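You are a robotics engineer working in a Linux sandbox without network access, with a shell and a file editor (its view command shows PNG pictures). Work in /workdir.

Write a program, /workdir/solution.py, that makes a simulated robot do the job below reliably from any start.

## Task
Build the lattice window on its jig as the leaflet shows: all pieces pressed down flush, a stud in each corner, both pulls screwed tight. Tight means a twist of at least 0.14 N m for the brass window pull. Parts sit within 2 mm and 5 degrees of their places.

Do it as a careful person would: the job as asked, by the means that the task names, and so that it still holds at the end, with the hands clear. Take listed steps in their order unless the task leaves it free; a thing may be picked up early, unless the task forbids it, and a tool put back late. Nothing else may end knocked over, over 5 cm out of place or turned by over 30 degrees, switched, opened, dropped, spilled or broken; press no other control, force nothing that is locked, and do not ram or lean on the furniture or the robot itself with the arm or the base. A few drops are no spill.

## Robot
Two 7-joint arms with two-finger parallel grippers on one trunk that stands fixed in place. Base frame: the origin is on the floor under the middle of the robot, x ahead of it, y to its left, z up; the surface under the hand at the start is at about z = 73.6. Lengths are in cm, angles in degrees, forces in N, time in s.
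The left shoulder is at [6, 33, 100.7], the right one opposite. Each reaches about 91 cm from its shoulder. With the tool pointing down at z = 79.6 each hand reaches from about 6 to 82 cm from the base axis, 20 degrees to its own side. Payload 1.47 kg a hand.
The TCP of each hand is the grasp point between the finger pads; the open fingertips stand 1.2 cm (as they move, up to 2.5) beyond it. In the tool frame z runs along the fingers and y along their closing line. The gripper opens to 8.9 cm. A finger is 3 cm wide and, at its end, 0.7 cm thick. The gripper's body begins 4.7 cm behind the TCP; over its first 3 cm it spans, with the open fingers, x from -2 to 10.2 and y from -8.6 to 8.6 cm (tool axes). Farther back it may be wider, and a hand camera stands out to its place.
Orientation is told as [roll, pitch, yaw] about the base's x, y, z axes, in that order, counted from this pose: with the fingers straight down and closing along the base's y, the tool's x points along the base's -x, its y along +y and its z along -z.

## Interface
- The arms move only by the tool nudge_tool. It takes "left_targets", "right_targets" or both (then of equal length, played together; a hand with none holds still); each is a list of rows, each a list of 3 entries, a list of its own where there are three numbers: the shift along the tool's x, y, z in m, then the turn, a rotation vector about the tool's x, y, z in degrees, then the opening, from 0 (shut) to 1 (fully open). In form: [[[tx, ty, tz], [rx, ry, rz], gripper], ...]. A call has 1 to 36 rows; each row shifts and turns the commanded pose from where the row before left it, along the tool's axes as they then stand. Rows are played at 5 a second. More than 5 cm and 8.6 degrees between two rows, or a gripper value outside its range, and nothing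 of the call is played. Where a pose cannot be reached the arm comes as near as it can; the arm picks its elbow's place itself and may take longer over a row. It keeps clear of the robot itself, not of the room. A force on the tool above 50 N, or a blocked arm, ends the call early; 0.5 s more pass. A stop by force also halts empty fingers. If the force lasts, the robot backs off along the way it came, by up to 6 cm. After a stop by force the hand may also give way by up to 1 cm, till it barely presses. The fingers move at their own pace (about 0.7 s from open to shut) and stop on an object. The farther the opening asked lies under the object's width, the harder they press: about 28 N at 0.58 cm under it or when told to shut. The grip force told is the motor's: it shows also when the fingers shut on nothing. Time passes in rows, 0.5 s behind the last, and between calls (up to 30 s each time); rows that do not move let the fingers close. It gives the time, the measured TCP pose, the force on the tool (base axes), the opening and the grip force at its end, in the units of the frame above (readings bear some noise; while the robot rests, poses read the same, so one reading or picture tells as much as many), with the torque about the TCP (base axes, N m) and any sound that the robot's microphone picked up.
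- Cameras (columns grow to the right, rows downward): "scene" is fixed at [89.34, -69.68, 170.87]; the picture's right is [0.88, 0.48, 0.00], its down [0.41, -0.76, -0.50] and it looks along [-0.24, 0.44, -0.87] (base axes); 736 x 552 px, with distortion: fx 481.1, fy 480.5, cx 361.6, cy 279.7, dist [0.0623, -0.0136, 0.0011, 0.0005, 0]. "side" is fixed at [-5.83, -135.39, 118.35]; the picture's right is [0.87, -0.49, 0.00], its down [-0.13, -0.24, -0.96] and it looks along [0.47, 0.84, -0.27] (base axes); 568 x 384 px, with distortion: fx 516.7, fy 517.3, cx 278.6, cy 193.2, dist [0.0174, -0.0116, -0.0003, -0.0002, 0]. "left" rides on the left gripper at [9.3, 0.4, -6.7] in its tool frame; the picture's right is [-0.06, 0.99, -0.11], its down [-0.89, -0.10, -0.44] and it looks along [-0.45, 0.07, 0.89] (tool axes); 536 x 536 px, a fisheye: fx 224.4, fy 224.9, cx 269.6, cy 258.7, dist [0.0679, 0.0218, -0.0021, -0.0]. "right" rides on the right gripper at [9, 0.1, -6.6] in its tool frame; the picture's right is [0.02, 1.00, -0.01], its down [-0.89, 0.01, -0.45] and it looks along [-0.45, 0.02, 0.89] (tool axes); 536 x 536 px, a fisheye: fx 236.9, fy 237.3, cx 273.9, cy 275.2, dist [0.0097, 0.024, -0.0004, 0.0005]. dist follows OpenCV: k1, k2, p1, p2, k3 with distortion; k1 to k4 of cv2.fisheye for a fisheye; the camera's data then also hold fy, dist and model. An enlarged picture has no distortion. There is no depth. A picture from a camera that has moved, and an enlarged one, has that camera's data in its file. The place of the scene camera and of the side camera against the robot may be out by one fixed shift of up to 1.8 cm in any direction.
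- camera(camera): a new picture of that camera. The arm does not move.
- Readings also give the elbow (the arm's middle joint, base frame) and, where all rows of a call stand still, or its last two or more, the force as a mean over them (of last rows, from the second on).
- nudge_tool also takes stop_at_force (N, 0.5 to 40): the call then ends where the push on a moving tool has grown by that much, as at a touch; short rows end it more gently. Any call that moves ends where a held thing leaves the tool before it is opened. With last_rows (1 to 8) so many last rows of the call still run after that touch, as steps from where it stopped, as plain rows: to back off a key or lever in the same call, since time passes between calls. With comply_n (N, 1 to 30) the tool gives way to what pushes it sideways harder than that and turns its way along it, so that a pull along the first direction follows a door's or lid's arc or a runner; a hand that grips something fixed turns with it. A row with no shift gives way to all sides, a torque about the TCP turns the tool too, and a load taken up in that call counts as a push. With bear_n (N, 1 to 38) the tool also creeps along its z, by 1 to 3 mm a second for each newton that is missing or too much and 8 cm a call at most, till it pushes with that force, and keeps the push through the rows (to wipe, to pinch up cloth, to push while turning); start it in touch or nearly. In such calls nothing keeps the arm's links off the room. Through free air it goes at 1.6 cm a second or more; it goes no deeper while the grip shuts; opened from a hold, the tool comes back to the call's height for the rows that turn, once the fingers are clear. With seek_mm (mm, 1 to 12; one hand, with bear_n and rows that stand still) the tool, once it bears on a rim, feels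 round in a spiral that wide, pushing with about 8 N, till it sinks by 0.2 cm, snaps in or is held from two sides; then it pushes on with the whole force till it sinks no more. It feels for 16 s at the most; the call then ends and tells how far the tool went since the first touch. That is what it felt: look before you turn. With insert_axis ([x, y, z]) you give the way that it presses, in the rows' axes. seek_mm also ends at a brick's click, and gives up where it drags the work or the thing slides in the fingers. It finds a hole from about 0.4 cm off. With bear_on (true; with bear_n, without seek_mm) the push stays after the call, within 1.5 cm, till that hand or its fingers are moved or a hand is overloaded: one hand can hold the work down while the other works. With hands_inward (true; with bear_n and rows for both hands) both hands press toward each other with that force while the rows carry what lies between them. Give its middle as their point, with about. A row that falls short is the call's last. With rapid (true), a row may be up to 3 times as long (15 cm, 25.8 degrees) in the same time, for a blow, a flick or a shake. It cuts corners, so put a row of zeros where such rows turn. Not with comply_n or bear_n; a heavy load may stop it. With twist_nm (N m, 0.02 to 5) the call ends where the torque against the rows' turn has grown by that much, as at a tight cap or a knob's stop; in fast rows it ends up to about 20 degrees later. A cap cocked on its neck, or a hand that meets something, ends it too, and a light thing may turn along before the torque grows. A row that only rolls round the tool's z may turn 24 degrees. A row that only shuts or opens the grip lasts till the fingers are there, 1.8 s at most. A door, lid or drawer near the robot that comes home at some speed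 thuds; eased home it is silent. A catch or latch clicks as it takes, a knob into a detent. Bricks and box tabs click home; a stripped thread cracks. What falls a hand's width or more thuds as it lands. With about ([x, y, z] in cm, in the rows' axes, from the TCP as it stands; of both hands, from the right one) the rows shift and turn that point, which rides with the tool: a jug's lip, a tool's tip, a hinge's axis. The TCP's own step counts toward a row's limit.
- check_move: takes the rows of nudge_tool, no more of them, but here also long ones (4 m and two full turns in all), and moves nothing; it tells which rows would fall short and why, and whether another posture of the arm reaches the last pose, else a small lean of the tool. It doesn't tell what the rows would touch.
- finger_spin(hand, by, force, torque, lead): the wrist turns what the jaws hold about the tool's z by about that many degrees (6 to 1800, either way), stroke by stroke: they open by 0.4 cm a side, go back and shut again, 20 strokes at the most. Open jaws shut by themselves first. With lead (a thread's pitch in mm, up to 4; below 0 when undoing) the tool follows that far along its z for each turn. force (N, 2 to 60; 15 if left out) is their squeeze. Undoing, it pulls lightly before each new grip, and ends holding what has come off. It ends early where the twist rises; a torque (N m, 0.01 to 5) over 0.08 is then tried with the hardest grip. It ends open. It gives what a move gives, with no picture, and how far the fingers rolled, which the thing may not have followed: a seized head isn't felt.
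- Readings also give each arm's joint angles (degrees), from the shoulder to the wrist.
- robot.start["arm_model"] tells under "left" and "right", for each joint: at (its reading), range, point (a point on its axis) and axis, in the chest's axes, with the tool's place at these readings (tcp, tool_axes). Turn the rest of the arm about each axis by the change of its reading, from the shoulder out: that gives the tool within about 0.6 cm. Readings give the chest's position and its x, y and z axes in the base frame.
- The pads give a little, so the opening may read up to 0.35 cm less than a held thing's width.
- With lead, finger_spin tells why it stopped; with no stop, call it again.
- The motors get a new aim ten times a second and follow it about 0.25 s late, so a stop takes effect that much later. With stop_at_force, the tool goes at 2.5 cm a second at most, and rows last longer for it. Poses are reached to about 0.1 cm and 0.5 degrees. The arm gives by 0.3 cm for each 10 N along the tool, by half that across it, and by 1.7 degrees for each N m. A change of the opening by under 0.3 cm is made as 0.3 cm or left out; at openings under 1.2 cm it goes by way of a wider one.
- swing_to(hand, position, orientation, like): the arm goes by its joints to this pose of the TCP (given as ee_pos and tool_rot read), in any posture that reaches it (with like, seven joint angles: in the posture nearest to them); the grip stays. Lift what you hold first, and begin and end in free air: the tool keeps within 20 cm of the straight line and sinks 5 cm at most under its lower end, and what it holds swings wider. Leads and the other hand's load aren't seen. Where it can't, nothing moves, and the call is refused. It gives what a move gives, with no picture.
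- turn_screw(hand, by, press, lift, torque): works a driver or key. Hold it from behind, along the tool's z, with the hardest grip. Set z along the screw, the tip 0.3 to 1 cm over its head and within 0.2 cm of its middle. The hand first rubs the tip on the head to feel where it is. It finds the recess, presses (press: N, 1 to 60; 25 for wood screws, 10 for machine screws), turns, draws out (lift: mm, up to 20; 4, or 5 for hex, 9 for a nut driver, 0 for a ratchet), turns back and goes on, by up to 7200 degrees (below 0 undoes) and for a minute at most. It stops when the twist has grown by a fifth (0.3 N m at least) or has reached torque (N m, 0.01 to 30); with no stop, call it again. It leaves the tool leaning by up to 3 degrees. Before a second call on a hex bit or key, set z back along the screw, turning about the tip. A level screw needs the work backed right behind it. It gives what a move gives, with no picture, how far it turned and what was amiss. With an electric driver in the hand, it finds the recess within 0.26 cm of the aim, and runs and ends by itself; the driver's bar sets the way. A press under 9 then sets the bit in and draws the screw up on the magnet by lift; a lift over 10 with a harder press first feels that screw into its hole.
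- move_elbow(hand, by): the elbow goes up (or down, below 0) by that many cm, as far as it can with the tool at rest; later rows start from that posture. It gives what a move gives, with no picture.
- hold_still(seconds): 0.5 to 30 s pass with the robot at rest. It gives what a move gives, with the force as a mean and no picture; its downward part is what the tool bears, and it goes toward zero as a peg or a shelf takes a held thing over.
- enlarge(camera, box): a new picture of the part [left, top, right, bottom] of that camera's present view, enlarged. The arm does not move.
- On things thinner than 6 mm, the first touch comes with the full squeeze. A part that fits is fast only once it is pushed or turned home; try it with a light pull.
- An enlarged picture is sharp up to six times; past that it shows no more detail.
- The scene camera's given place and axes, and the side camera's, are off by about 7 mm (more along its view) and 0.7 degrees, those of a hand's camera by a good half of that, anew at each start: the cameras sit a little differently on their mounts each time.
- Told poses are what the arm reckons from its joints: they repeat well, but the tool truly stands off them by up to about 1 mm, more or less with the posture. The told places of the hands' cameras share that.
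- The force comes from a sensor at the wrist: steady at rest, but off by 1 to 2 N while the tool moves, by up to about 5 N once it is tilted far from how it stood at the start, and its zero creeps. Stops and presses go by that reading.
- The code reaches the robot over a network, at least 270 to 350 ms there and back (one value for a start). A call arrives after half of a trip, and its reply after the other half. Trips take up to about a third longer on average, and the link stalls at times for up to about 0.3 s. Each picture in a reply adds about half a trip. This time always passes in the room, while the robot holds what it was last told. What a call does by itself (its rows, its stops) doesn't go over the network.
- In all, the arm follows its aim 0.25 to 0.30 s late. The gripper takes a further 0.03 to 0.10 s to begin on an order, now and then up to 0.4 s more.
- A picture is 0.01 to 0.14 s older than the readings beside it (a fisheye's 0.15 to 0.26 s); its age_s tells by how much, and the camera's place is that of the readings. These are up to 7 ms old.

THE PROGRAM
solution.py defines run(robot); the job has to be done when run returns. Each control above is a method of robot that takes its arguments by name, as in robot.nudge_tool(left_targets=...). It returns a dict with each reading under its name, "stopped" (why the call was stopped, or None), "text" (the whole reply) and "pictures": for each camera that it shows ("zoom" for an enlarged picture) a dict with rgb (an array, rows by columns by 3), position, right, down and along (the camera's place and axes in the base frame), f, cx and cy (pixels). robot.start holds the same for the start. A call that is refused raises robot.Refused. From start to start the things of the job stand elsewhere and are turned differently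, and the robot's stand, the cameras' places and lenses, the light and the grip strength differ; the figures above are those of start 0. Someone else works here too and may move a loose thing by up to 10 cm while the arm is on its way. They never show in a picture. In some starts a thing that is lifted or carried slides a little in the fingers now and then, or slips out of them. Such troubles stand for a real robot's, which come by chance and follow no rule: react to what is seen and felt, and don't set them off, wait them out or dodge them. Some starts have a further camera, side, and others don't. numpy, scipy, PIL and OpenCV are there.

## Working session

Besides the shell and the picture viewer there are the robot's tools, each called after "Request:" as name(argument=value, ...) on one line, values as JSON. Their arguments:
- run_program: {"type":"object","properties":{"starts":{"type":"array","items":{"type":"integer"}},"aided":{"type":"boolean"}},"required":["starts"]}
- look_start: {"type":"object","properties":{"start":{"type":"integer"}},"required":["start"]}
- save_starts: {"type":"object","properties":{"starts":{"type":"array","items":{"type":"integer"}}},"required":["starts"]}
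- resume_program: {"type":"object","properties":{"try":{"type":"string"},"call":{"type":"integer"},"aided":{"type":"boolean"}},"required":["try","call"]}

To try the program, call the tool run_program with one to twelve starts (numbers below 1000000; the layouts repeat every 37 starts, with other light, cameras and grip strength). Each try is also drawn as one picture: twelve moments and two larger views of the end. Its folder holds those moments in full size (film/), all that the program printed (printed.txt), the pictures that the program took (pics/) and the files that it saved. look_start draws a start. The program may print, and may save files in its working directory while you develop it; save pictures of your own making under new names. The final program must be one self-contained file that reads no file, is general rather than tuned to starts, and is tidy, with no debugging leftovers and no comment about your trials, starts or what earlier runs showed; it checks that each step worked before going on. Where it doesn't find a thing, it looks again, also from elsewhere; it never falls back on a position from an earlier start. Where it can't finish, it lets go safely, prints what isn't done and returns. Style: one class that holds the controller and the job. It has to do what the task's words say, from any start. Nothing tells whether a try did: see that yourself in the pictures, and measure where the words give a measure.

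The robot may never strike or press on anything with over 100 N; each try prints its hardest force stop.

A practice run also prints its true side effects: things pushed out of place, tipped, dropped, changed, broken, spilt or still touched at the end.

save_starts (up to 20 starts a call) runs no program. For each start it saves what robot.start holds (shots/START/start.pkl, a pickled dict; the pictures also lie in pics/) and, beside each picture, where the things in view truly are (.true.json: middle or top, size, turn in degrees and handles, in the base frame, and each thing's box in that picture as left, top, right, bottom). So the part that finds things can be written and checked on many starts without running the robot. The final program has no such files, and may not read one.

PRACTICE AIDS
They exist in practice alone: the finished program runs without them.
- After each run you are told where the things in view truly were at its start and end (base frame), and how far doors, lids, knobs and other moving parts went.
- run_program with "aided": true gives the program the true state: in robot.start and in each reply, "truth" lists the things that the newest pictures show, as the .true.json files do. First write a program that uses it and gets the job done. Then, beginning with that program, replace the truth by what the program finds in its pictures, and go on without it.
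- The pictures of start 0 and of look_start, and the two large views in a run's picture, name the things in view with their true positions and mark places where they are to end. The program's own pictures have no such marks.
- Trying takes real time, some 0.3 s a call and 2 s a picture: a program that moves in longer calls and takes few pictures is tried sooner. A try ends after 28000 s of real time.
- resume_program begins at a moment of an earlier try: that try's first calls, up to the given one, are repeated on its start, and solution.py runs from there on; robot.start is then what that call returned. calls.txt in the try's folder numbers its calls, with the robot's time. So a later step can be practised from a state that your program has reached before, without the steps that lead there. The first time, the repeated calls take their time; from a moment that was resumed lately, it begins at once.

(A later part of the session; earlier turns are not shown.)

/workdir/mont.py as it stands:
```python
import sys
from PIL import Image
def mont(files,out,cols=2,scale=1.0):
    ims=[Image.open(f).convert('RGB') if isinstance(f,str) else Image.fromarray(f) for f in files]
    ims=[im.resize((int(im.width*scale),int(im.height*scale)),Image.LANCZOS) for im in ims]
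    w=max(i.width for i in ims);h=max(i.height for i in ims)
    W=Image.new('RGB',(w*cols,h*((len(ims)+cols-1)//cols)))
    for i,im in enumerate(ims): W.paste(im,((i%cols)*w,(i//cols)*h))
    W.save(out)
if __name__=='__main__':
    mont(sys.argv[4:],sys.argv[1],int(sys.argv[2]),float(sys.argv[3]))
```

```bash
cd /workdir && ls && cat build.sh devhooks.py dev.py ed.py x_main.py 2>/dev/null; ls src; wc -l src/*
```

```text
__pycache__
build.sh
cal0.pkl
cam.py
dev.py
devhooks.py
ed.py
explib.py
jigpos.py
m1.png
meas.py
meas2.py
mont.py
pics
runs
shots
solution.py
src
start0
t1.py
t2.py
x_main.py
x_survey.py
#!/bin/bash
# usage: build.sh [extra-main.py]  (dev build with logging)
cd /workdir; cat src/*.py $1 devhooks.py > solution.py; python3 -m py_compile solution.py


import pickle as _pk, os as _os
np.set_printoptions(precision=2, suppress=True, linewidth=200, legacy="1.25")
_B = []
_V = []
def log(*a):
    print("[%.0f]" % (_B[0].reading["clock"] if _B else 0), *[round(x, 2) if isinstance(x, float) else x for x in a])
def keep(b, view):
    if not _B: _B.append(b)
    _V.append(dict(pose=view.pose, told=view.told, tool=view.tool, clear=np.packbits(view.clear), clock=b.reading["clock"], f=view.lens["f"], cx=view.lens["cx"],
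                   jig=b.jig, table=b.table, things=[(t.shape.name, t.pose, t.place is not None) for t in b.things], err=dict(b.mount_error), leaflet=b.leaflet))
    view.index = len(_V) - 1
_run = run
def run(robot):
    try:
        _run(robot)
    except Exception:
        import traceback; print(traceback.format_exc())
    _pk.dump(_V, open("views.pkl", "wb"))
    print(" " * 1600)
import glob, json, os
from PIL import Image
for f in sorted(glob.glob('/workdir/src/*.py')): exec(compile(open(f).read(),f,'exec'))
from mont import mont
np.set_printoptions(precision=2,suppress=True,linewidth=160)
def loadpic(path):
    p=json.load(open(path.replace('.png','.json'))); p['rgb']=np.array(Image.open(path).convert('RGB')); return p
def draw(view,items,scale=1,img=None):
    im=np.ascontiguousarray(view.rgb.astype(np.uint8)) if img is None else img
    im=cv2.resize(im,None,fx=scale,fy=scale,interpolation=cv2.INTER_CUBIC)
    for solids,pose in items:
        for s in solids:
            px=(project(view,rim(view,apply(pose,s),0.5)[0])+0.5)*scale-0.5
            cv2.polylines(im,[np.round(px*8).astype(np.int32)],True,(0,255,255),1,cv2.LINE_AA,3)
    return im
import pickle
def runviews(run,idx=None):
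    V=pickle.load(open(run+'/views.pkl','rb'))
    fs=[f for f in sorted(glob.glob(run+'/pics/*.png'),key=lambda f:int(os.path.basename(f).split('_')[0])) if not os.path.basename(f).startswith('000')][-len(V):]
    out=[]
    for i in (range(len(V)) if idx is None else idx):
        d=V[i]; v=make_view(loadpic(fs[i])); assert abs(v.lens['cx']-d['cx'])<1e-6
        v.pose=d['pose']; v.tool=d['tool']; v.clear=np.unpackbits(d['clear'])[:v.clear.size].reshape(v.clear.shape)>0; v.meta=d; v.file=fs[i]; v.index=i; out.append(v)
    return out
def log(*a): print(*[round(x,2) if isinstance(x,float) else x for x in a])
def truth(start):
    seen={}
    for f in glob.glob(f'/workdir/shots/{start}/pics/*.true.json'):
        for th in json.load(open(f))['things']: seen[(th['name'],tuple(th['centre']))]=th
    return list(seen.values())
def sub(f,*pairs):
    p='/workdir/src/'+f; s=open(p).read()
    for a,b in zip(pairs[::2],pairs[1::2]):
        assert s.count(a)==1,(s.count(a),a)
        s=s.replace(a,b)
    open(p,'w').write(s)
def func(f,name,new):
    """replace a whole def (top level or method) by new text"""
    import re
    p='/workdir/src/'+f; s=open(p).read()
    m=re.search(r'^( *)def '+name+r'\(',s,re.M); ind=len(m.group(1))
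    e=re.compile(r'\n+(?=^ {0,%d}\S)|\n*\Z'%ind,re.M).search(s,m.end())
    open(p,'w').write(s[:m.start()]+(new.strip('\n')+s[e.start():] if new else s[e.end():]))

def run(robot):
    b=WindowBuilder(robot)
    for h in HANDS: b.park(h)
    b.locate_jig()
    V=b.survey_views(); x,y=b.jig[:2,3]; xs,ys=(x-32,x+38),(y-75,y+70)
    b.leaflet=find_leaflet(V,b.jig)
    b.things=find_wooden(V,[RACK]+[s for s,p in STEPS[:4] for _ in p],[],xs,ys,b.table)
    for sh,n in ((STUD,4),(PULL,2)):
        for s,h in turned_guesses(V,sh,b.things,xs,ys,b.table)[:n]:
            vs=sorted([v for v in V if sample(v.clear,project(v,[h]))[0]>.9],key=lambda v:norm(v.pose[:3,3]-h))[:3]
            P,sc=fit_turned(vs,sh,h,b.things,b.table); b.things.append(Record(shape=sh,pose=P,place=None)); log(sh.name,float(s),P[:3,3],P[:3,2],sc)
    for shape,places in STEPS[:4]:
        for _ in places:
            free=[p for p in places if not any(t.place is p for t in b.things)]
            thing,plan=b.next_piece(shape,free)
            log('plan',shape.name,plan.cost,plan.place[:2,3],plan.lean)
            if not (b.take_piece(thing,plan.grasp) and b.set_piece(thing,plan)): return
            b.press_piece(thing)
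    b.opening[b.active]=8.9
    b.look_down(b.active,*b.jig[:2,3])
a_geometry.py
b_models.py
c_vision.py
d_finding.py
e_room.py
f_control.py
g_pieces.py
   90 src/a_geometry.py
   97 src/b_models.py
  161 src/c_vision.py
  288 src/d_finding.py
   74 src/e_room.py
  235 src/f_control.py
  200 src/g_pieces.py
 1145 total
```

```bash
cd /workdir && cat src/a_geometry.py src/b_models.py src/c_vision.py
```

```text
"""Builds the lattice window on its jig with a two-armed robot.

Lengths are in cm, angles in degrees and poses are 4 x 4 matrices. Every part
is a set of convex solids, and is located by fitting its outline to the
pictures of the hand cameras.
"""
import functools
import itertools
from types import SimpleNamespace as Record

import cv2
import numpy as np
from scipy import ndimage
from scipy.optimize import linear_sum_assignment
from scipy.spatial.transform import Rotation

X, Y, Z = np.eye(3)
inverse = np.linalg.inv
norm = np.linalg.norm


# ---------------------------------------------------------------- geometry

def shift(x, y, z):
    pose = np.eye(4)
    pose[:3, 3] = x, y, z
    return pose


def turn(vector):
    """The pose that turns by a rotation vector."""
    pose = np.eye(4)
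    pose[:3, :3] = cv2.Rodrigues(np.radians(np.asarray(vector, float)))[0]
    return pose


def turn_of(pose):
    return Rotation.from_matrix(pose[:3, :3]).as_rotvec(degrees=True)


def turn_between(a, b):
    """The smallest rotation vector that takes direction a to direction b."""
    axis = np.cross(a, b)
    angle = np.degrees(np.arctan2(norm(axis), np.dot(a, b)))
    if norm(axis) < 1e-9:
        axis = np.cross(a, X if abs(a[0]) < 0.9 else Y)
    return axis / norm(axis) * angle


def angle_between(a, b):
    return norm(turn_between(a, b))


def heading(vector):
    return np.degrees(np.arctan2(vector[1], vector[0]))


def wrap(angle):
    return (angle + 180) % 360 - 180


def apply(pose, points):
    return np.asarray(points, float) @ pose[:3, :3].T + pose[:3, 3]


def raised(pose, height):
    return shift(0, 0, height) @ pose


def nudged(pose, change):
    """The pose shifted and turned by six numbers, in its own axes."""
    return pose @ shift(*change[:3]) @ turn(change[3:6])


def blend(start, goal, count):
    """So many evenly spaced poses after start, the last of them the goal."""
    move, twist = goal[:3, 3] - start[:3, 3], turn_of(inverse(start) @ goal)
    return [shift(*move * k / count) @ start @ turn(twist * k / count) for k in range(1, count + 1)]


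def box(xs, ys, zs):
    return np.array(list(itertools.product(xs, ys, zs)), float)


def lathe(*rings):
    """A round convex solid from (radius, height) rings."""
    angles = np.arange(20) * np.pi / 10
    return np.array([[r * np.cos(a), r * np.sin(a), z] for r, z in rings for a in angles])


# ---------------------------------------------------------------- the kit

HEIGHT = 1.8                                   # of every wooden piece
BOARD = 1.2                                    # the jig's board above the table
LONG_TEETH = (-11.0, -6.6, -2.2, 2.2, 6.6, 11.0)
SHORT_TEETH = (-6.9, -2.3, 2.3, 6.9)
RACK_HOLES = [(x, 0.0, 2.2) for x in (-12.5, -7.5, -2.5, 2.5, 7.5, 12.5)]


def wooden(name, length, width, height, solids, teeth=()):
    """A wooden shape: origin under its middle, x along it, z up as it is built in."""
    return Record(name=name, length=length, width=width, height=height, solids=solids,
                  teeth=teeth, turned=False, material="warm", spacing=0.4)


def piece(name, length, width):
    """A half-lapped piece; the long ones have their teeth on top, the short ones below."""
    teeth, back, crest = (LONG_TEETH, 0, HEIGHT) if length > 25 else (SHORT_TEETH, HEIGHT, 0)
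    half, sides = (teeth[1] - teeth[0]) / 2 - 0.62, (-width / 2, width / 2)
    shoulder = crest + 0.2 * np.sign(back - crest)
    solids = [box((-length / 2, length / 2), sides, (back, HEIGHT / 2))]
    solids += [np.vstack([box((x - half, x + half), sides, (HEIGHT / 2, shoulder)),
                          box((x - half + 0.2, x + half - 0.2), sides, (crest,))]) for x in teeth]
    return wooden(name, length, width, HEIGHT, solids, teeth)


def turned(name, material, width, pin, head, *sections):
    """A stud or pull: origin at the tip of its pin, z towards its head."""
    return Record(name=name, material=material, width=width, pin=pin, head=head, sections=sections,
                  height=sections[-1][-1][1], solids=[lathe(*rings) for rings in sections],
                  turned=True, spacing=0.2)


def guide(xs, ys, bevelled_xs, bevelled_ys):
    """The bevelled top of one of the jig's white guides."""
    return np.vstack([box(xs, ys, (0.5,)), box(bevelled_xs, bevelled_ys, (0.8,))])


LONG_FRAME = piece("long frame piece", 30, 2.4)
LONG_BAR = piece("long lattice bar", 30, 1.2)
SHORT_FRAME = piece("short frame piece", 22, 2.4)
SHORT_BAR = piece("short lattice bar", 22, 1.2)
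RACK = wooden("rack", 29, 3.6, 2.2, [box((-14.5, 14.5), (-1.8, 1.8), (0, 2.2))])
STUD = turned("stud", "dark", 1.6, 1.5, 2.0,
              [(0.22, 0), (0.39, 0.3), (0.39, 1.5)],
              [(0.79, 1.5), (0.79, 2.45), (0.58, 2.8), (0.2, 2.95)])
PULL = turned("pull", "warm", 2.5, 0.8, 2.35,
              [(0.22, 0), (0.3, 0.1), (0.3, 0.8)], [(1.1, 0.8), (1.1, 1.0)],
              [(0.5, 1.0), (0.5, 1.6)], [(1.02, 1.6), (1.26, 1.85), (1.26, 2.85), (1.02, 3.1)])

# The jig's frame: origin on the middle of its board, x along the short pieces.
QUARTER = [guide((0.62, 3.98), (10, 12), (0.92, 3.68), (10.3, 11.7)),
           guide((5.22, 8.58), (10, 12), (5.52, 8.28), (10.3, 11.7)),
           guide((11.02, 12.02), (8, 14), (11.32, 11.72), (8.3, 13.7))]
END_GUIDE = guide((-11, 11), (15.02, 16.02), (-10.7, 10.7), (15.32, 15.72))
GUIDES = Record(solids=[solid * [a, b, 1] for solid in QUARTER for a in (1, -1) for b in (1, -1)]
                + [END_GUIDE, END_GUIDE * [1, -1, 1]], material="white", spacing=0.4)

# The leaflet's steps in their order: a shape and its places in the jig's frame.
STEPS = [
    (LONG_FRAME, [shift(x, 0, 0) @ turn(90 * Z) for x in (9.8, -9.8)]),
    (LONG_BAR, [shift(x, 0, 0) @ turn(90 * Z) for x in (4.6, 0, -4.6)]),
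    (SHORT_FRAME, [shift(0, y, 0) for y in (-13.8, 13.8)]),
    (SHORT_BAR, [shift(0, y, 0) for y in (-8.8, -4.4, 0, 4.4, 8.8)]),
    (STUD, [shift(x, y, HEIGHT - STUD.pin) for x in (9.8, -9.8) for y in (-13.8, 13.8)]),
    (PULL, [shift(0, y, HEIGHT - PULL.pin) for y in (-13.8, 13.8)]),
]


# ---------------------------------------------------------------- the hand

HANDS = {"right": -1, "left": 1}
DOWN = np.diag([-1.0, 1, -1, 1])
FULL_OPENING = 8.9


def tip_depth(opening):
    """How far the fingertips stand beyond the TCP."""
    return float(np.interp(opening, [0, 1.2, 2.4, 4, 6, 8.9], [2.41, 2.5, 2.5, 2.38, 2.1, 1.2]))


def tool_pose(position, yaw, pitch=0.0):
    """Fingers down; a positive pitch leans the wrist away from the camera's side."""
    return shift(*position) @ turn(yaw * Z) @ turn(pitch * Y) @ DOWN


def hand_solids(opening):
    """The fingers, their links and the gripper's body, in the tool's frame."""
    pad, tip = opening / 2, tip_depth(opening)
    finger = [box((-1.5, 1.5), (pad, pad + 0.7), (tip - 1.1, tip)),
              box((-1.5, 1.5), (pad, pad + 1.25), (tip - 4.3, tip - 1.1)),
              np.vstack([box((-1.5, 1.5), (pad, pad + 1.5), (tip - 4.3,)),
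                         box((-1.0, 1.0), (pad, 6.3 + 0.26 * opening), (-6.5, tip - 7.4))])]
    body = np.vstack([box((-2, 2), (-5.4, 5.4), (-5.7,)), box((-3.3, 3.3), (-6, 6), (-13,))])
    return [solid * [1, side, 1] for solid in finger for side in (1, -1)] + [body]


# ---------------------------------------------------------------- pictures

def camera_pose(picture):
    pose = shift(*picture["position"])
    axes = np.column_stack([picture["right"], picture["down"], picture["along"]])
    pose[:3, :3] = Rotation.from_matrix(axes).as_matrix()
    return pose


def make_view(picture):
    """A picture with its camera and a channel and a mask for each material."""
    rgb = cv2.GaussianBlur(picture["rgb"].astype(np.float32), (0, 0), 0.7)
    red, green, blue = cv2.split(rgb)
    high, low = rgb.max(2), rgb.min(2)
    grey = (low > 0.72 * high) & (low > 45)
    if grey.sum() < 100:
        grey = np.ones_like(grey)
    grey &= low >= np.percentile(low[grey], 40)
    blue = blue * float(np.percentile(red[grey] / (blue[grey] + 1), 35))
    level = max(float(np.median(low[grey])), 100.0)
    warmth = (red - blue) / (red + blue + 25)
    channels = {"warm": red - blue, "white": low, "dark": -np.minimum(high, 0.8 * level)}
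    masks = {"warm": warmth > 0.17, "dark": high < 0.27 * level}
    lens = {key: value for key, value in picture.items() if key != "rgb"}
    pose = camera_pose(picture)
    return Record(lens=lens, told=pose, pose=pose, rgb=rgb, level=level, channels=channels,
                  masks=masks, clear=np.ones(low.shape, bool))


def project(view, points, pose=None):
    """The pixels at which points of the base frame appear."""
    pose = view.pose if pose is None else pose
    x, y, z = np.moveaxis((np.asarray(points) - pose[:3, 3]) @ pose[:3, :3], -1, 0)
    lens = view.lens
    if lens.get("model") == "fisheye":
        radius = np.hypot(x, y) + 1e-9
        angle = np.minimum(np.arctan2(radius, z), 1.6)
        scale = angle * np.polyval([*lens["dist"][::-1], 1], angle ** 2) / radius
    else:
        scale = 1 / np.maximum(z, 0.05 * np.hypot(x, y) + 1e-6)
        if lens.get("model") == "radial":
            square = np.minimum((x * x + y * y) * scale ** 2, 2)
            scale = scale * (1 + square * (lens["dist"][0] + square * lens["dist"][1]))
    return np.stack([x * scale * lens["f"] + lens["cx"],
                     y * scale * lens.get("fy", lens["f"]) + lens["cy"]], -1)


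def sample(image, pixels):
    """An image's values at a list or grid of pixels; zero outside it."""
    pixels = np.asarray(pixels, np.float32)
    if pixels.size == 0:
        return np.zeros(pixels.shape[:-1], np.float32)
    values = cv2.remap(np.asarray(image, np.float32), pixels.reshape(len(pixels), -1, 2),
                       None, cv2.INTER_LINEAR)
    return values.reshape(pixels.shape[:-1] + image.shape[2:])


def grown(mask, pixels):
    disc = cv2.getStructuringElement(cv2.MORPH_ELLIPSE, (2 * pixels + 1, 2 * pixels + 1))
    return cv2.dilate(mask.astype(np.uint8), disc) > 0


def rim(view, solid, spacing):
    """Points along the outline of a convex solid, and the outline's direction at each."""
    rays = solid - view.pose[:3, 3]
    middle = (rays / norm(rays, axis=1, keepdims=True)).mean(0)
    local = rays @ turn(turn_between(Z, middle))[:3, :3]
    flat = local[:, :2] / np.maximum(local[:, 2:], 1e-3) * 1000
    corners = solid[cv2.convexHull(flat.astype(np.float32), returnPoints=False).ravel()]
    sides = np.roll(corners, -1, 0) - corners
    counts = np.ceil(norm(sides, axis=1) / spacing + 1e-6).astype(int)
    side = np.repeat(np.arange(len(corners)), counts)
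    steps = sides[side] / counts[side, None]
    index = np.arange(len(side)) - (np.cumsum(counts) - counts)[side]
    return corners[side] + steps * index[:, None], steps


def silhouette(view, solids, pose=np.eye(4)):
    mask = np.zeros(view.clear.shape, np.uint8)
    for solid in solids:
        pixels = project(view, rim(view, apply(pose, solid), 1.0)[0])
        cv2.fillPoly(mask, [np.round(pixels * 8).astype(np.int32)], 1, shift=3)
    return mask > 0


def match_outline(view, shape, pose, reach, hidden=None):
    """Pairs points on a shape's outline with the picture's edges, within reach (cm) of them."""
    rims = [rim(view, apply(pose, solid), shape.spacing) for solid in shape.solids]
    steps = np.vstack([step for _, step in rims])
    points = np.vstack([start for start, _ in rims]) + steps / 2
    pixels = project(view, points)
    along = project(view, points + 0.05 * steps) - pixels
    normals = along[:, ::-1] * [1, -1] / (norm(along, axis=1, keepdims=True) + 1e-12)
    usable = view.clear if hidden is None else view.clear & ~hidden
    keep = sample(silhouette(view, shape.solids, pose), pixels + 2 * normals) < 0.5
    keep &= sample(usable, pixels) > 0.99
    points, pixels, normals = points[keep], pixels[keep], normals[keep]
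    match = Record(view=view, points=points, pixels=pixels, normals=normals, sought=len(points))
    if not len(points):
        return match
    limit = np.clip(reach * view.lens["f"] / norm(points - view.pose[:3, 3], axis=1), 3, 60)
    offsets = np.arange(-np.ceil(limit.max()) - 2, np.ceil(limit.max()) + 2.1, 0.5)
    lines = pixels[:, None] + offsets[:, None] * normals[:, None]
    profile = sample(view.channels[shape.material], lines)
    valid = sample(usable, lines) > 0.99
    drop = (profile[:, :-4] - profile[:, 4:]) * (valid[:, :-4] & valid[:, 4:])
    before, here, after = drop[:, :-2], drop[:, 1:-1], drop[:, 2:]
    offsets = offsets[3:-3]
    nearness = 1 - 0.6 * (offsets / limit[:, None]) ** 2
    score = here * nearness * ((here >= before) & (here >= after) & (nearness >= 0.4))
    row, best = np.arange(len(points)), score.argmax(1)
    before, here, after = before[row, best], here[row, best], after[row, best]
    offset = offsets[best] + 0.25 * (after - before) / np.maximum(2 * here - before - after, 1e-3)
    found = (score[row, best] > 0) & (here > max(7, 0.25 * np.percentile(here, 80)))
    match.points = apply(inverse(pose), points[found])
    match.pixels = (pixels + offset[:, None] * normals)[found]
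    match.normals = normals[found]
    return match


def misses(match, pose, camera=None):
    """By how many pixels each matched point lies outside its edge."""
    pixels = project(match.view, apply(pose, match.points), camera)
    return ((pixels - match.pixels) * match.normals).sum(1)


def solve(residuals, values, spread, steps=3):
    """Robust least squares on pixel residuals; each value is expected within its spread of zero."""
    values, spread = np.array(values, float), np.maximum(spread, 1e-4)
    for _ in range(steps):
        miss = residuals(values)
        if len(miss) < 6:
            break
        slopes = np.column_stack([(residuals(values + 1e-3 * step) - miss) * 1e3
                                  for step in np.eye(len(values))])
        scale = max(0.7, 1.5 * np.median(np.abs(miss)))
        weights = 0.2 / scale ** 2 / (1 + (miss / (2 * scale)) ** 2) ** 2
        normal = slopes.T @ (slopes * weights[:, None]) + np.diag(spread ** -2.0)
        values -= np.linalg.solve(normal, slopes.T @ (weights * miss) + values / spread ** 2)
    return values


def fit_outlines(sights, pose, spread, reaches):
    """Refines a pose from (view, shape, hidden mask) triples.

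    Also gives the share of the visible outline that lies on edges.
    """
    change = np.zeros(7)

    def residuals(values):
        moved = nudged(pose, values)
        return np.concatenate([misses(match, moved) for match in matches]) + values[6]

    for reach in reaches:
        matches = [match_outline(view, shape, nudged(pose, change), reach, hidden)
                   for view, shape, hidden in sights]
        change = solve(residuals, change, [*spread, 0.15])
    sought = max(sum(match.sought for match in matches), 15)
    return nudged(pose, change), (np.abs(residuals(change)) < 2.5).sum() / sought
```

```bash
cd /workdir && cat src/d_finding.py src/e_room.py
```

```text
# ---------------------------------------------------------------- finding things

def plan_grid(xs, ys, z, cell):
    """Points of a level plane; rows run along x and columns along y."""
    x, y = np.meshgrid(np.arange(*xs, cell), np.arange(*ys, cell), indexing="ij")
    return np.stack([x, y, np.full_like(x, z)], -1)


def find_jig(view, height):
    """Searches a view from above for the pattern of white guides on their dark board."""
    cell, half = 0.3, 70
    x, y = view.pose[:2, 3]
    guesses = []
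    for z in height + np.array([-1.5, 0, 1.5]):
        grid = plan_grid((x - 42, x + 42), (y - 48, y + 48), z + 0.6, cell)
        plan = sample(view.channels["white"], project(view, grid))
        plan = cv2.morphologyEx(plan, cv2.MORPH_TOPHAT, np.ones((11, 11)))
        plan = cv2.GaussianBlur(plan, (0, 0), 1)
        for yaw in range(-90, 90, 2):
            pattern = np.zeros((2 * half + 1,) * 2, np.float32)
            for solid in GUIDES.solids:
                corners = apply(turn(yaw * Z), solid)[:, 1::-1] / cell + half
                cv2.fillConvexPoly(pattern, cv2.convexHull(np.round(corners).astype(np.int32)), 1)
            scores = cv2.matchTemplate(plan, pattern, cv2.TM_CCOEFF)
            _, score, _, (column, row) = cv2.minMaxLoc(scores)
            guesses.append((score, *grid[row + half, column + half, :2], z, yaw))
    _, x, y, z, yaw = max(guesses)
    return fit_outlines([(view, GUIDES, None)], shift(x, y, z) @ turn(yaw * Z),
                        [1, 1, 2, 0.5, 0.5, 3], (0.8, 0.5, 0.3, 0.2))


def calibrate(views, jig, height_spread):
    """Finds the jig's pose and how a hand camera truly sits, from views of the guides."""
    values = np.zeros(11)

    def placed(values):
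        return nudged(jig, [*values[6:9], 0, 0, values[9]])

    def residuals(values):
        return values[10] + np.concatenate(
            [misses(match, placed(values), nudged(match.view.told, values)) for match in matches])

    for reach in (1.0, 0.7, 0.4, 0.25, 0.15):
        for view in views:
            view.pose = nudged(view.told, values)
        matches = [match_outline(view, GUIDES, placed(values), reach) for view in views]
        values = solve(residuals, values, [0.4] * 3 + [0.5] * 3 + [2, 2, height_spread, 3, 0.3])
    share = (np.abs(residuals(values)) < 1.5).sum() / max(sum(m.sought for m in matches), 1)
    return placed(values), nudged(np.eye(4), values), share


def agreement(views, images, grid):
    """The mean of per-view images at the points of a grid, and how many views see each point."""
    total, count = np.zeros(grid.shape[:-1], np.float32), np.zeros(grid.shape[:-1], np.float32)
    for view, image in zip(views, images):
        pixels = project(view, grid)
        seen = sample(view.clear, pixels) > 0.99
        total += seen * sample(image, pixels)
        count += seen
    return total / np.maximum(count, 1), count


def sweep(plan, yaws):
    """Yields a plan turned so that each yaw runs along its rows, with the way back."""
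    side = int(np.hypot(*plan.shape)) + 2
    for yaw in yaws:
        cos, sin = np.cos(np.radians(yaw)), np.sin(np.radians(yaw))
        back = np.array([[sin, cos, 0], [cos, -sin, 0]])
        back[:, 2] = np.array(plan.shape[::-1]) / 2 - back[:, :2] @ [side / 2, side / 2]
        flags = cv2.INTER_LINEAR | cv2.WARP_INVERSE_MAP
        yield yaw, cv2.warpAffine(plan, back, (side, side), flags=flags), back


def find_leaflet(views, jig):
    """The middle of the leaflet's lower edge, x pointing behind it; a long dark-to-white step."""
    cell, (x, y, z) = 0.3, jig[:3, 3]
    grid = plan_grid((x + 8, x + 38), (y - 55, y + 55), z - 0.8, cell)
    images = [np.log(np.maximum(view.channels["white"] * ~view.masks["warm"], 90)) for view in views]
    plan = sum(sign * agreement(views, images, grid + 0.5 * sign * X)[0] for sign in (1, -1))
    local = np.abs(apply(inverse(jig), grid))
    plan *= (np.abs(plan) < 1.2) & ((local[..., 0] > 13.5) | (local[..., 1] > 17))
    guesses = []
    for yaw, turned_plan, back in sweep(np.clip(plan, -0.4, 0.4), np.arange(60, 120, 0.75)):
        _, score, _, at = cv2.minMaxLoc(cv2.blur(turned_plan, (int(42 / cell), 2)))
        guesses.append((score, yaw, *(back @ [*at, 1])[::-1] * cell + grid[0, 0, :2]))
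    score, yaw, x, y = max(guesses)
    log("leaflet", score, x, y, yaw - 90)
    return shift(x, y, z - BOARD) @ turn((yaw - 90) * Z) if score > 0.12 else None


def covered(view, things, material="warm"):
    """The part of a view that known things of a material fill."""
    mask = np.zeros(view.clear.shape, bool)
    for thing in things:
        if thing.shape.material == material:
            mask |= silhouette(view, thing.shape.solids, thing.pose)
    return mask


def fill_of(views, shape, pose):
    """The share of a shape's silhouette that shows wood, and whether that wood is the red kind."""
    masks = [silhouette(view, shape.solids, pose) & view.clear for view in views]
    wood = np.vstack([view.rgb[mask & view.masks["warm"]] for view, mask in zip(views, masks)])
    if len(wood) < 50:
        return 0.0, False
    hue = np.median((wood[:, 1] - wood[:, 2]) / np.maximum(wood[:, 0] - wood[:, 2], 1))
    return len(wood) / sum(mask.sum() for mask in masks), hue < 0.5


def rolled(shape, pose, quarters):
    """A piece's pose after it is rolled by quarter turns on the plane that it lies on."""
    height = shape.width if quarters % 2 else shape.height
    return pose @ shift(0, 0, height / 2) @ turn(90 * quarters * X) @ shift(0, 0, -shape.height / 2)


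def fit_wooden(views, shape, pose, others, level=True, reaches=(0.8, 0.4, 0.2)):
    """Fits a wooden thing near a pose; gives the pose and a score from 0 to 1."""
    line = apply(pose, np.outer(np.linspace(-0.5, 0.5, 9) * shape.length, X))
    views = [view for view in views if sample(view.clear, project(view, line)).mean() > 0.2]
    views = sorted(views, key=lambda view: norm((view.pose - pose)[:2, 3]))[:4]
    if not views:
        return pose, 0.0
    sights = [(view, shape, grown(covered(view, others), 1)) for view in views]
    spread = [1, 1, 0.05, 0.2, 0.1, 4] if level else [1, 1, 1, 12, 5, 5]
    pose, share = fit_outlines(sights, pose, spread, reaches)
    fill, red = fill_of(views, shape, pose)
    return pose, share * fill * (1 if red == ("frame" in shape.name) else 0.7)


def wood_guesses(views, shapes, known, xs, ys, floor):
    """Places where rectangles of the shapes match the wood seen just above a floor, best first."""
    cell = 0.2
    grid = plan_grid(xs, ys, floor + HEIGHT / 2, cell)
    plan = agreement(views, [view.masks["warm"] for view in views], grid)[0] ** 3
    plan *= 1 - 0.65 * agreement(views, [covered(view, known) for view in views], grid)[0] ** 3
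    guesses = []
    for yaw, turned_plan, back in sweep(plan, np.arange(0, 180, 1.5)):
        for shape in shapes:
            length, width = int(shape.length / cell) | 1, int(shape.width / cell + 0.5) | 1
            inner, wider, longer = (cv2.boxFilter(turned_plan, -1, size, normalize=False) for size in
                                    ((length, width), (length, width + 8), (length + 14, width)))
            score = (inner / (length * width) - 0.8 * (wider - inner) / (8 * length)
                     - 0.5 * (longer - inner) / (14 * width))
            while True:
                _, best, _, (u, v) = cv2.minMaxLoc(score)
                if best < 0.3:
                    break
                score[max(v - 8, 0):v + 9, max(u - 60, 0):u + 61] = 0
                x, y = (back @ [u, v, 1])[::-1] * cell + grid[0, 0, :2]
                guesses.append((best, shape, shift(x, y, floor) @ turn(yaw * Z)))
    return [guess[1:] for guess in sorted(guesses, key=lambda guess: -guess[0])]


def coincide(shape, pose, thing):
    """Whether a wooden shape at a pose would largely lie inside a known thing."""
    if thing.shape.turned:
        return False
    line = np.outer(np.linspace(-0.5, 0.5, 15) * shape.length, X) + shape.height / 2 * Z
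    local = np.abs(apply(inverse(thing.pose) @ pose, line) - thing.shape.height / 2 * Z)
    return (local < [thing.shape.length / 2, thing.shape.width / 2 + 0.5, 1.4]).all(1).mean() > 0.35


def find_wooden(views, wanted, known, xs, ys, floor, level=True):
    """Finds as many of the wanted wooden shapes as the views show, level or lying anyhow."""
    wanted, found, tried = list(wanted), [], []
    shapes = list({shape.name: shape for shape in wanted}.values())
    for shape, guess in wood_guesses(views, shapes, known, xs, ys, floor) if wanted else []:
        spare = [index for index, other in enumerate(wanted) if other is shape]
        rivals = known + found + [thing for thing in tried if thing.shape is shape]
        if not spare or len(tried) > 5 or any(coincide(shape, guess, thing) for thing in rivals):
            continue
        reaches = (0.8, 0.4, 0.2) if level else (1.2, 0.9, 0.6, 0.4, 0.2)
        fits = [fit_wooden(views, shape, rolled(shape, guess, quarters), known + found, level, reaches)
                for quarters in range(1 if level or shape is RACK else 4)]
        pose, score = max(fits, key=lambda fit: fit[1])
        log("  wood", shape.name, pose[:3, 3], heading(pose[:3, 0]), np.array([f[1] for f in fits])) if score < 0.85 or not level else None
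        if score > 0.65 and not any(coincide(shape, pose, thing) for thing in known + found):
            found.append(Record(shape=shape, pose=pose, place=None))
            del wanted[spare[0]]
        else:
            tried.append(Record(shape=shape, pose=guess))
    return found


def evidence(view, shape, others):
    """For each pixel, from -1 to 1, how much it looks like a stud or a pull."""
    if shape is STUD:
        image = np.clip((0.3 * view.level + view.channels["dark"]) / (0.14 * view.level), -1, 1)
        image[view.masks["warm"]] = -1
    else:
        image = np.where(view.masks["warm"], 1.0, -1.0)
        image[view.masks["dark"] & ~view.masks["warm"]] = -0.2
    explained = grown(covered(view, others, shape.material), int(1 + view.lens["f"] / 250))
    return (np.where(explained, np.minimum(image, 0.1), image) * view.clear).astype(np.float32)


def head_of(thing):
    return apply(thing.pose, thing.shape.head * Z)


def axis_pose(shape, head, axis):
    """The pose of a stud or pull with its head at a point and its axis along a direction."""
    return shift(*head) @ turn(turn_between(Z, axis)) @ shift(0, 0, -shape.head)


def support(views, images, shape, pose):
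    """The evidence inside a small shape's silhouette, as square cm a view."""
    vertices = apply(pose, np.vstack(shape.solids))
    cuts = np.cumsum([len(solid) for solid in shape.solids])[:-1]
    total = 0.0
    for view, image in zip(views, images):
        pixels = project(view, vertices)
        left, top = np.clip(pixels.min(0), 0, None).astype(int)
        right, bottom = np.clip(pixels.max(0) + 2, 0, None).astype(int)
        patch = image[top:bottom, left:right]
        if patch.size:
            mask = np.zeros(patch.shape, np.uint8)
            for part in np.split(((pixels - [left, top]) * 8).astype(np.int32), cuts):
                cv2.fillConvexPoly(mask, cv2.convexHull(part), 1, shift=3)
            total += (patch * mask).sum() * (view.distance / view.lens["f"]) ** 2
    return total / len(views)


def contrast(view, image, shape, pose):
    """From 0 to 1, how much more a silhouette looks like its shape than the band around it does."""
    inside = silhouette(view, shape.solids, pose)
    band = grown(inside, int(np.clip(0.6 * view.lens["f"] / view.distance, 3, 30))) & ~inside
    if not inside.any():
        return 0.0
    return (image[inside] > -0.5).mean() - (image[band] > 0.2).mean()


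def fit_turned(views, shape, head, others, table, axes=None):
    """Finds how a stud or pull lies whose head is near a point; gives its pose and a score."""
    images = [evidence(view, shape, others) for view in views]
    for view in views:
        local = apply(inverse(view.pose), head)
        view.distance = norm(local) * max(local[2] / norm(local), 0.3) ** 1.5
    vertices = np.vstack(shape.solids)

    def worth(head, axis):
        pose = axis_pose(shape, head, axis)
        sunk = max(0, table - 0.15 - apply(pose, vertices)[:, 2].min())
        return support(views, images, shape, pose) - 2 * sunk, head, axis

    def climb(best, sizes):
        for size in sizes:
            sideways = turn(turn_between(Z, best[2]))[:3, :2].T
            for move, lean in [(way, 0) for way in (X, Y, Z)] + [(0, way) for way in sideways]:
                for sign in (size, -size):
                    axis = best[2] + sign * lean
                    trial = worth(best[1] + sign * move, axis / norm(axis))
                    if trial[0] > best[0]:
                        best = trial
                        break
        return best

    if axes is None:
        axes = [Z, -Z] + [(turn(yaw * Z) @ turn(tilt * Y))[:3, 2]
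                          for tilt in (40, 85, 135) for yaw in range(0, 360, 45)]
    head = climb(worth(np.asarray(head, float), axes[0]), (0.6, 0.4, 0.3))[1]
    trials = sorted((climb(worth(head, axis), (0.4, 0.3, 0.2)) for axis in axes), key=lambda t: -t[0])
    _, head, axis = max((climb(trial, (0.2, 0.15, 0.1, 0.1, 0.06, 0.04, 0.03, 0.02))
                         for trial in trials[:4]), key=lambda trial: trial[0])
    pose = axis_pose(shape, head, axis)
    return pose, float(np.mean([contrast(view, image, shape, pose) for view, image in zip(views, images)]))


def turned_guesses(views, shape, known, xs, ys, table):
    """Points that look like the head of a stud or pull from several views, best first."""
    cell = 0.2
    images = [evidence(view, shape, known) for view in views]
    size, guesses = shape.width / cell, []
    for height in np.arange(0.8, 5.7, 0.6):
        grid = plan_grid(xs, ys, table + height, cell)
        plan, count = agreement(views, images, grid)
        plan = ((plan + 1) / 2) ** 2
        score = cv2.GaussianBlur(plan, (0, 0), 0.25 * size) - cv2.GaussianBlur(plan, (0, 0), 0.8 * size)
        score *= np.interp(count, [0, 1, 2], [0, 0.5, 1])
        peaks = (score == ndimage.maximum_filter(score, 11)) & (score > 0.13)
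        guesses += zip(score[peaks], grid[peaks])
    heads = []
    for score, head in sorted(guesses, key=lambda guess: -guess[0]):
        if all(norm((head - other) * [1, 1, 0.5]) > 0.9 * shape.width for _, other in heads):
            heads.append((score, head))
    return heads


# ---------------------------------------------------------------- room for the hand

@functools.lru_cache(maxsize=None)
def hand_points(opening):
    """Points on the undersides of the fingers, gripper, camera and wrist, in the tool's frame."""
    pad, tip = opening / 2, tip_depth(opening)
    across, links = np.linspace(-1.5, 1.5, 9), np.linspace(0, 1, 6)[:, None]
    side = np.vstack([
        box(across, (pad, pad + 0.35, pad + 0.7), (tip, tip - 0.55)),
        box(across, (pad, pad + 0.9, pad + 1.25), (tip - 1.1,)),
        box(across[::2], (pad, pad + 1.25), (tip - 2, tip - 3, tip - 4.3)),
        *[(1 - links) * [1.5 * x, pad + 1.5, tip - 4.3] + links * [x, 6.3 + 0.26 * opening, tip - 7.4]
          for x in (-1, 1)]])
    return np.vstack([side, side * [1, -1, 1],
                      box((-2, 0, 2), np.linspace(-5.5, 5.5, 7), (-5.5,)),
                      box((-5.2,), (-1.7, 0, 1.7), (-9, -13.5)),
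                      box((9.2, 10.2), (-1.6, 0, 1.6), (-5.9,)),
                      box((7.6, 11.7), (-1.6, 0, 1.6), (-7.9,)),
                      lathe((5.5, -19), (6.5, -24), (6.5, -28))[::2]])


def prism(middle, direction, half_length, half_width, radius, top):
    """An obstacle: a rounded rectangle that stands on the table."""
    yaw = np.radians(heading(direction))
    return [*middle[:2], np.cos(yaw), np.sin(yaw), half_length, half_width, radius, top]


def prisms_of(thing):
    shape, pose = thing.shape, thing.pose
    if shape.turned:
        return [prism(apply(pose, solid).mean(0), pose[:3, 2],
                      np.ptp(solid[:, 2]) / 2 * norm(pose[:2, 2]) * 0.6, 0, solid[:, 0].max(),
                      apply(pose, solid)[:, 2].max()) for solid in shape.solids]
    across = np.cross(Z, pose[:3, 0])
    cuts = np.linspace(-0.5, 0.5, 2 if abs(pose[2, 0]) < 0.01 else 7) * shape.length
    parts = [apply(pose, box(ends, (-shape.width / 2, shape.width / 2), (0, shape.height)))
             for ends in zip(cuts, cuts[1:])]
    return [prism(part.mean(0), pose[:3, 0], (cuts[1] - cuts[0]) / 2, np.ptp(part @ across) / 2,
                  0, part[:, 2].max()) for part in parts]


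def jig_prisms(jig):
    solids = GUIDES.solids + [box((-12.2, 12.2), (-16.2, 16.2), (0,))]
    return [prism(apply(jig, solid).mean(0), jig[:3, 0], *np.ptp(solid[:, :2], axis=0) / 2,
                  0, apply(jig, solid)[:, 2].max()) for solid in solids]


def gap_to(prisms, points):
    """The least distance of points from obstacles, below zero inside one; 3 cm at the most."""
    points = points[points[:, 2] < prisms[:, 7].max() + 3]
    if not len(points):
        return 3.0
    middle = points[:, :2].mean(0)
    span = norm(points[:, :2] - middle, axis=1).max() + norm(prisms[:, 4:6], axis=1) + 4
    x, y, cos, sin, length, width, radius, top = prisms[norm(prisms[:, :2] - middle, axis=1) < span].T
    dx, dy, above = points[:, :1] - x, points[:, 1:2] - y, points[:, 2:] - top
    a, b = np.abs(dx * cos + dy * sin) - length, np.abs(dy * cos - dx * sin) - width
    beside = np.hypot(np.maximum(a, 0), np.maximum(b, 0)) + np.minimum(np.maximum(a, b), 0) - radius
    gaps = np.hypot(np.maximum(beside, 0), np.maximum(above, 0)) + np.minimum(np.maximum(beside, above), 0)
    return float(gaps.min(initial=3.0))


def bar_grasp(along, yaw, pitch, depth, top=HEIGHT):
    """The tool's pose in a piece's frame, its lowest corner so deep under the piece's top."""
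    tip = [along, 0, top - depth + 1.5 * np.sin(np.radians(pitch))]
    return tool_pose(tip, yaw, pitch) @ shift(0, 0, -2.5)


def tipped(shape, pose, angle):
    """A piece's pose when it is tipped over one of its long lower edges."""
    edge = -np.sign(angle) * shape.width / 2
    return pose @ shift(0, edge, 0) @ turn(angle * X) @ shift(0, -edge, 0)
```

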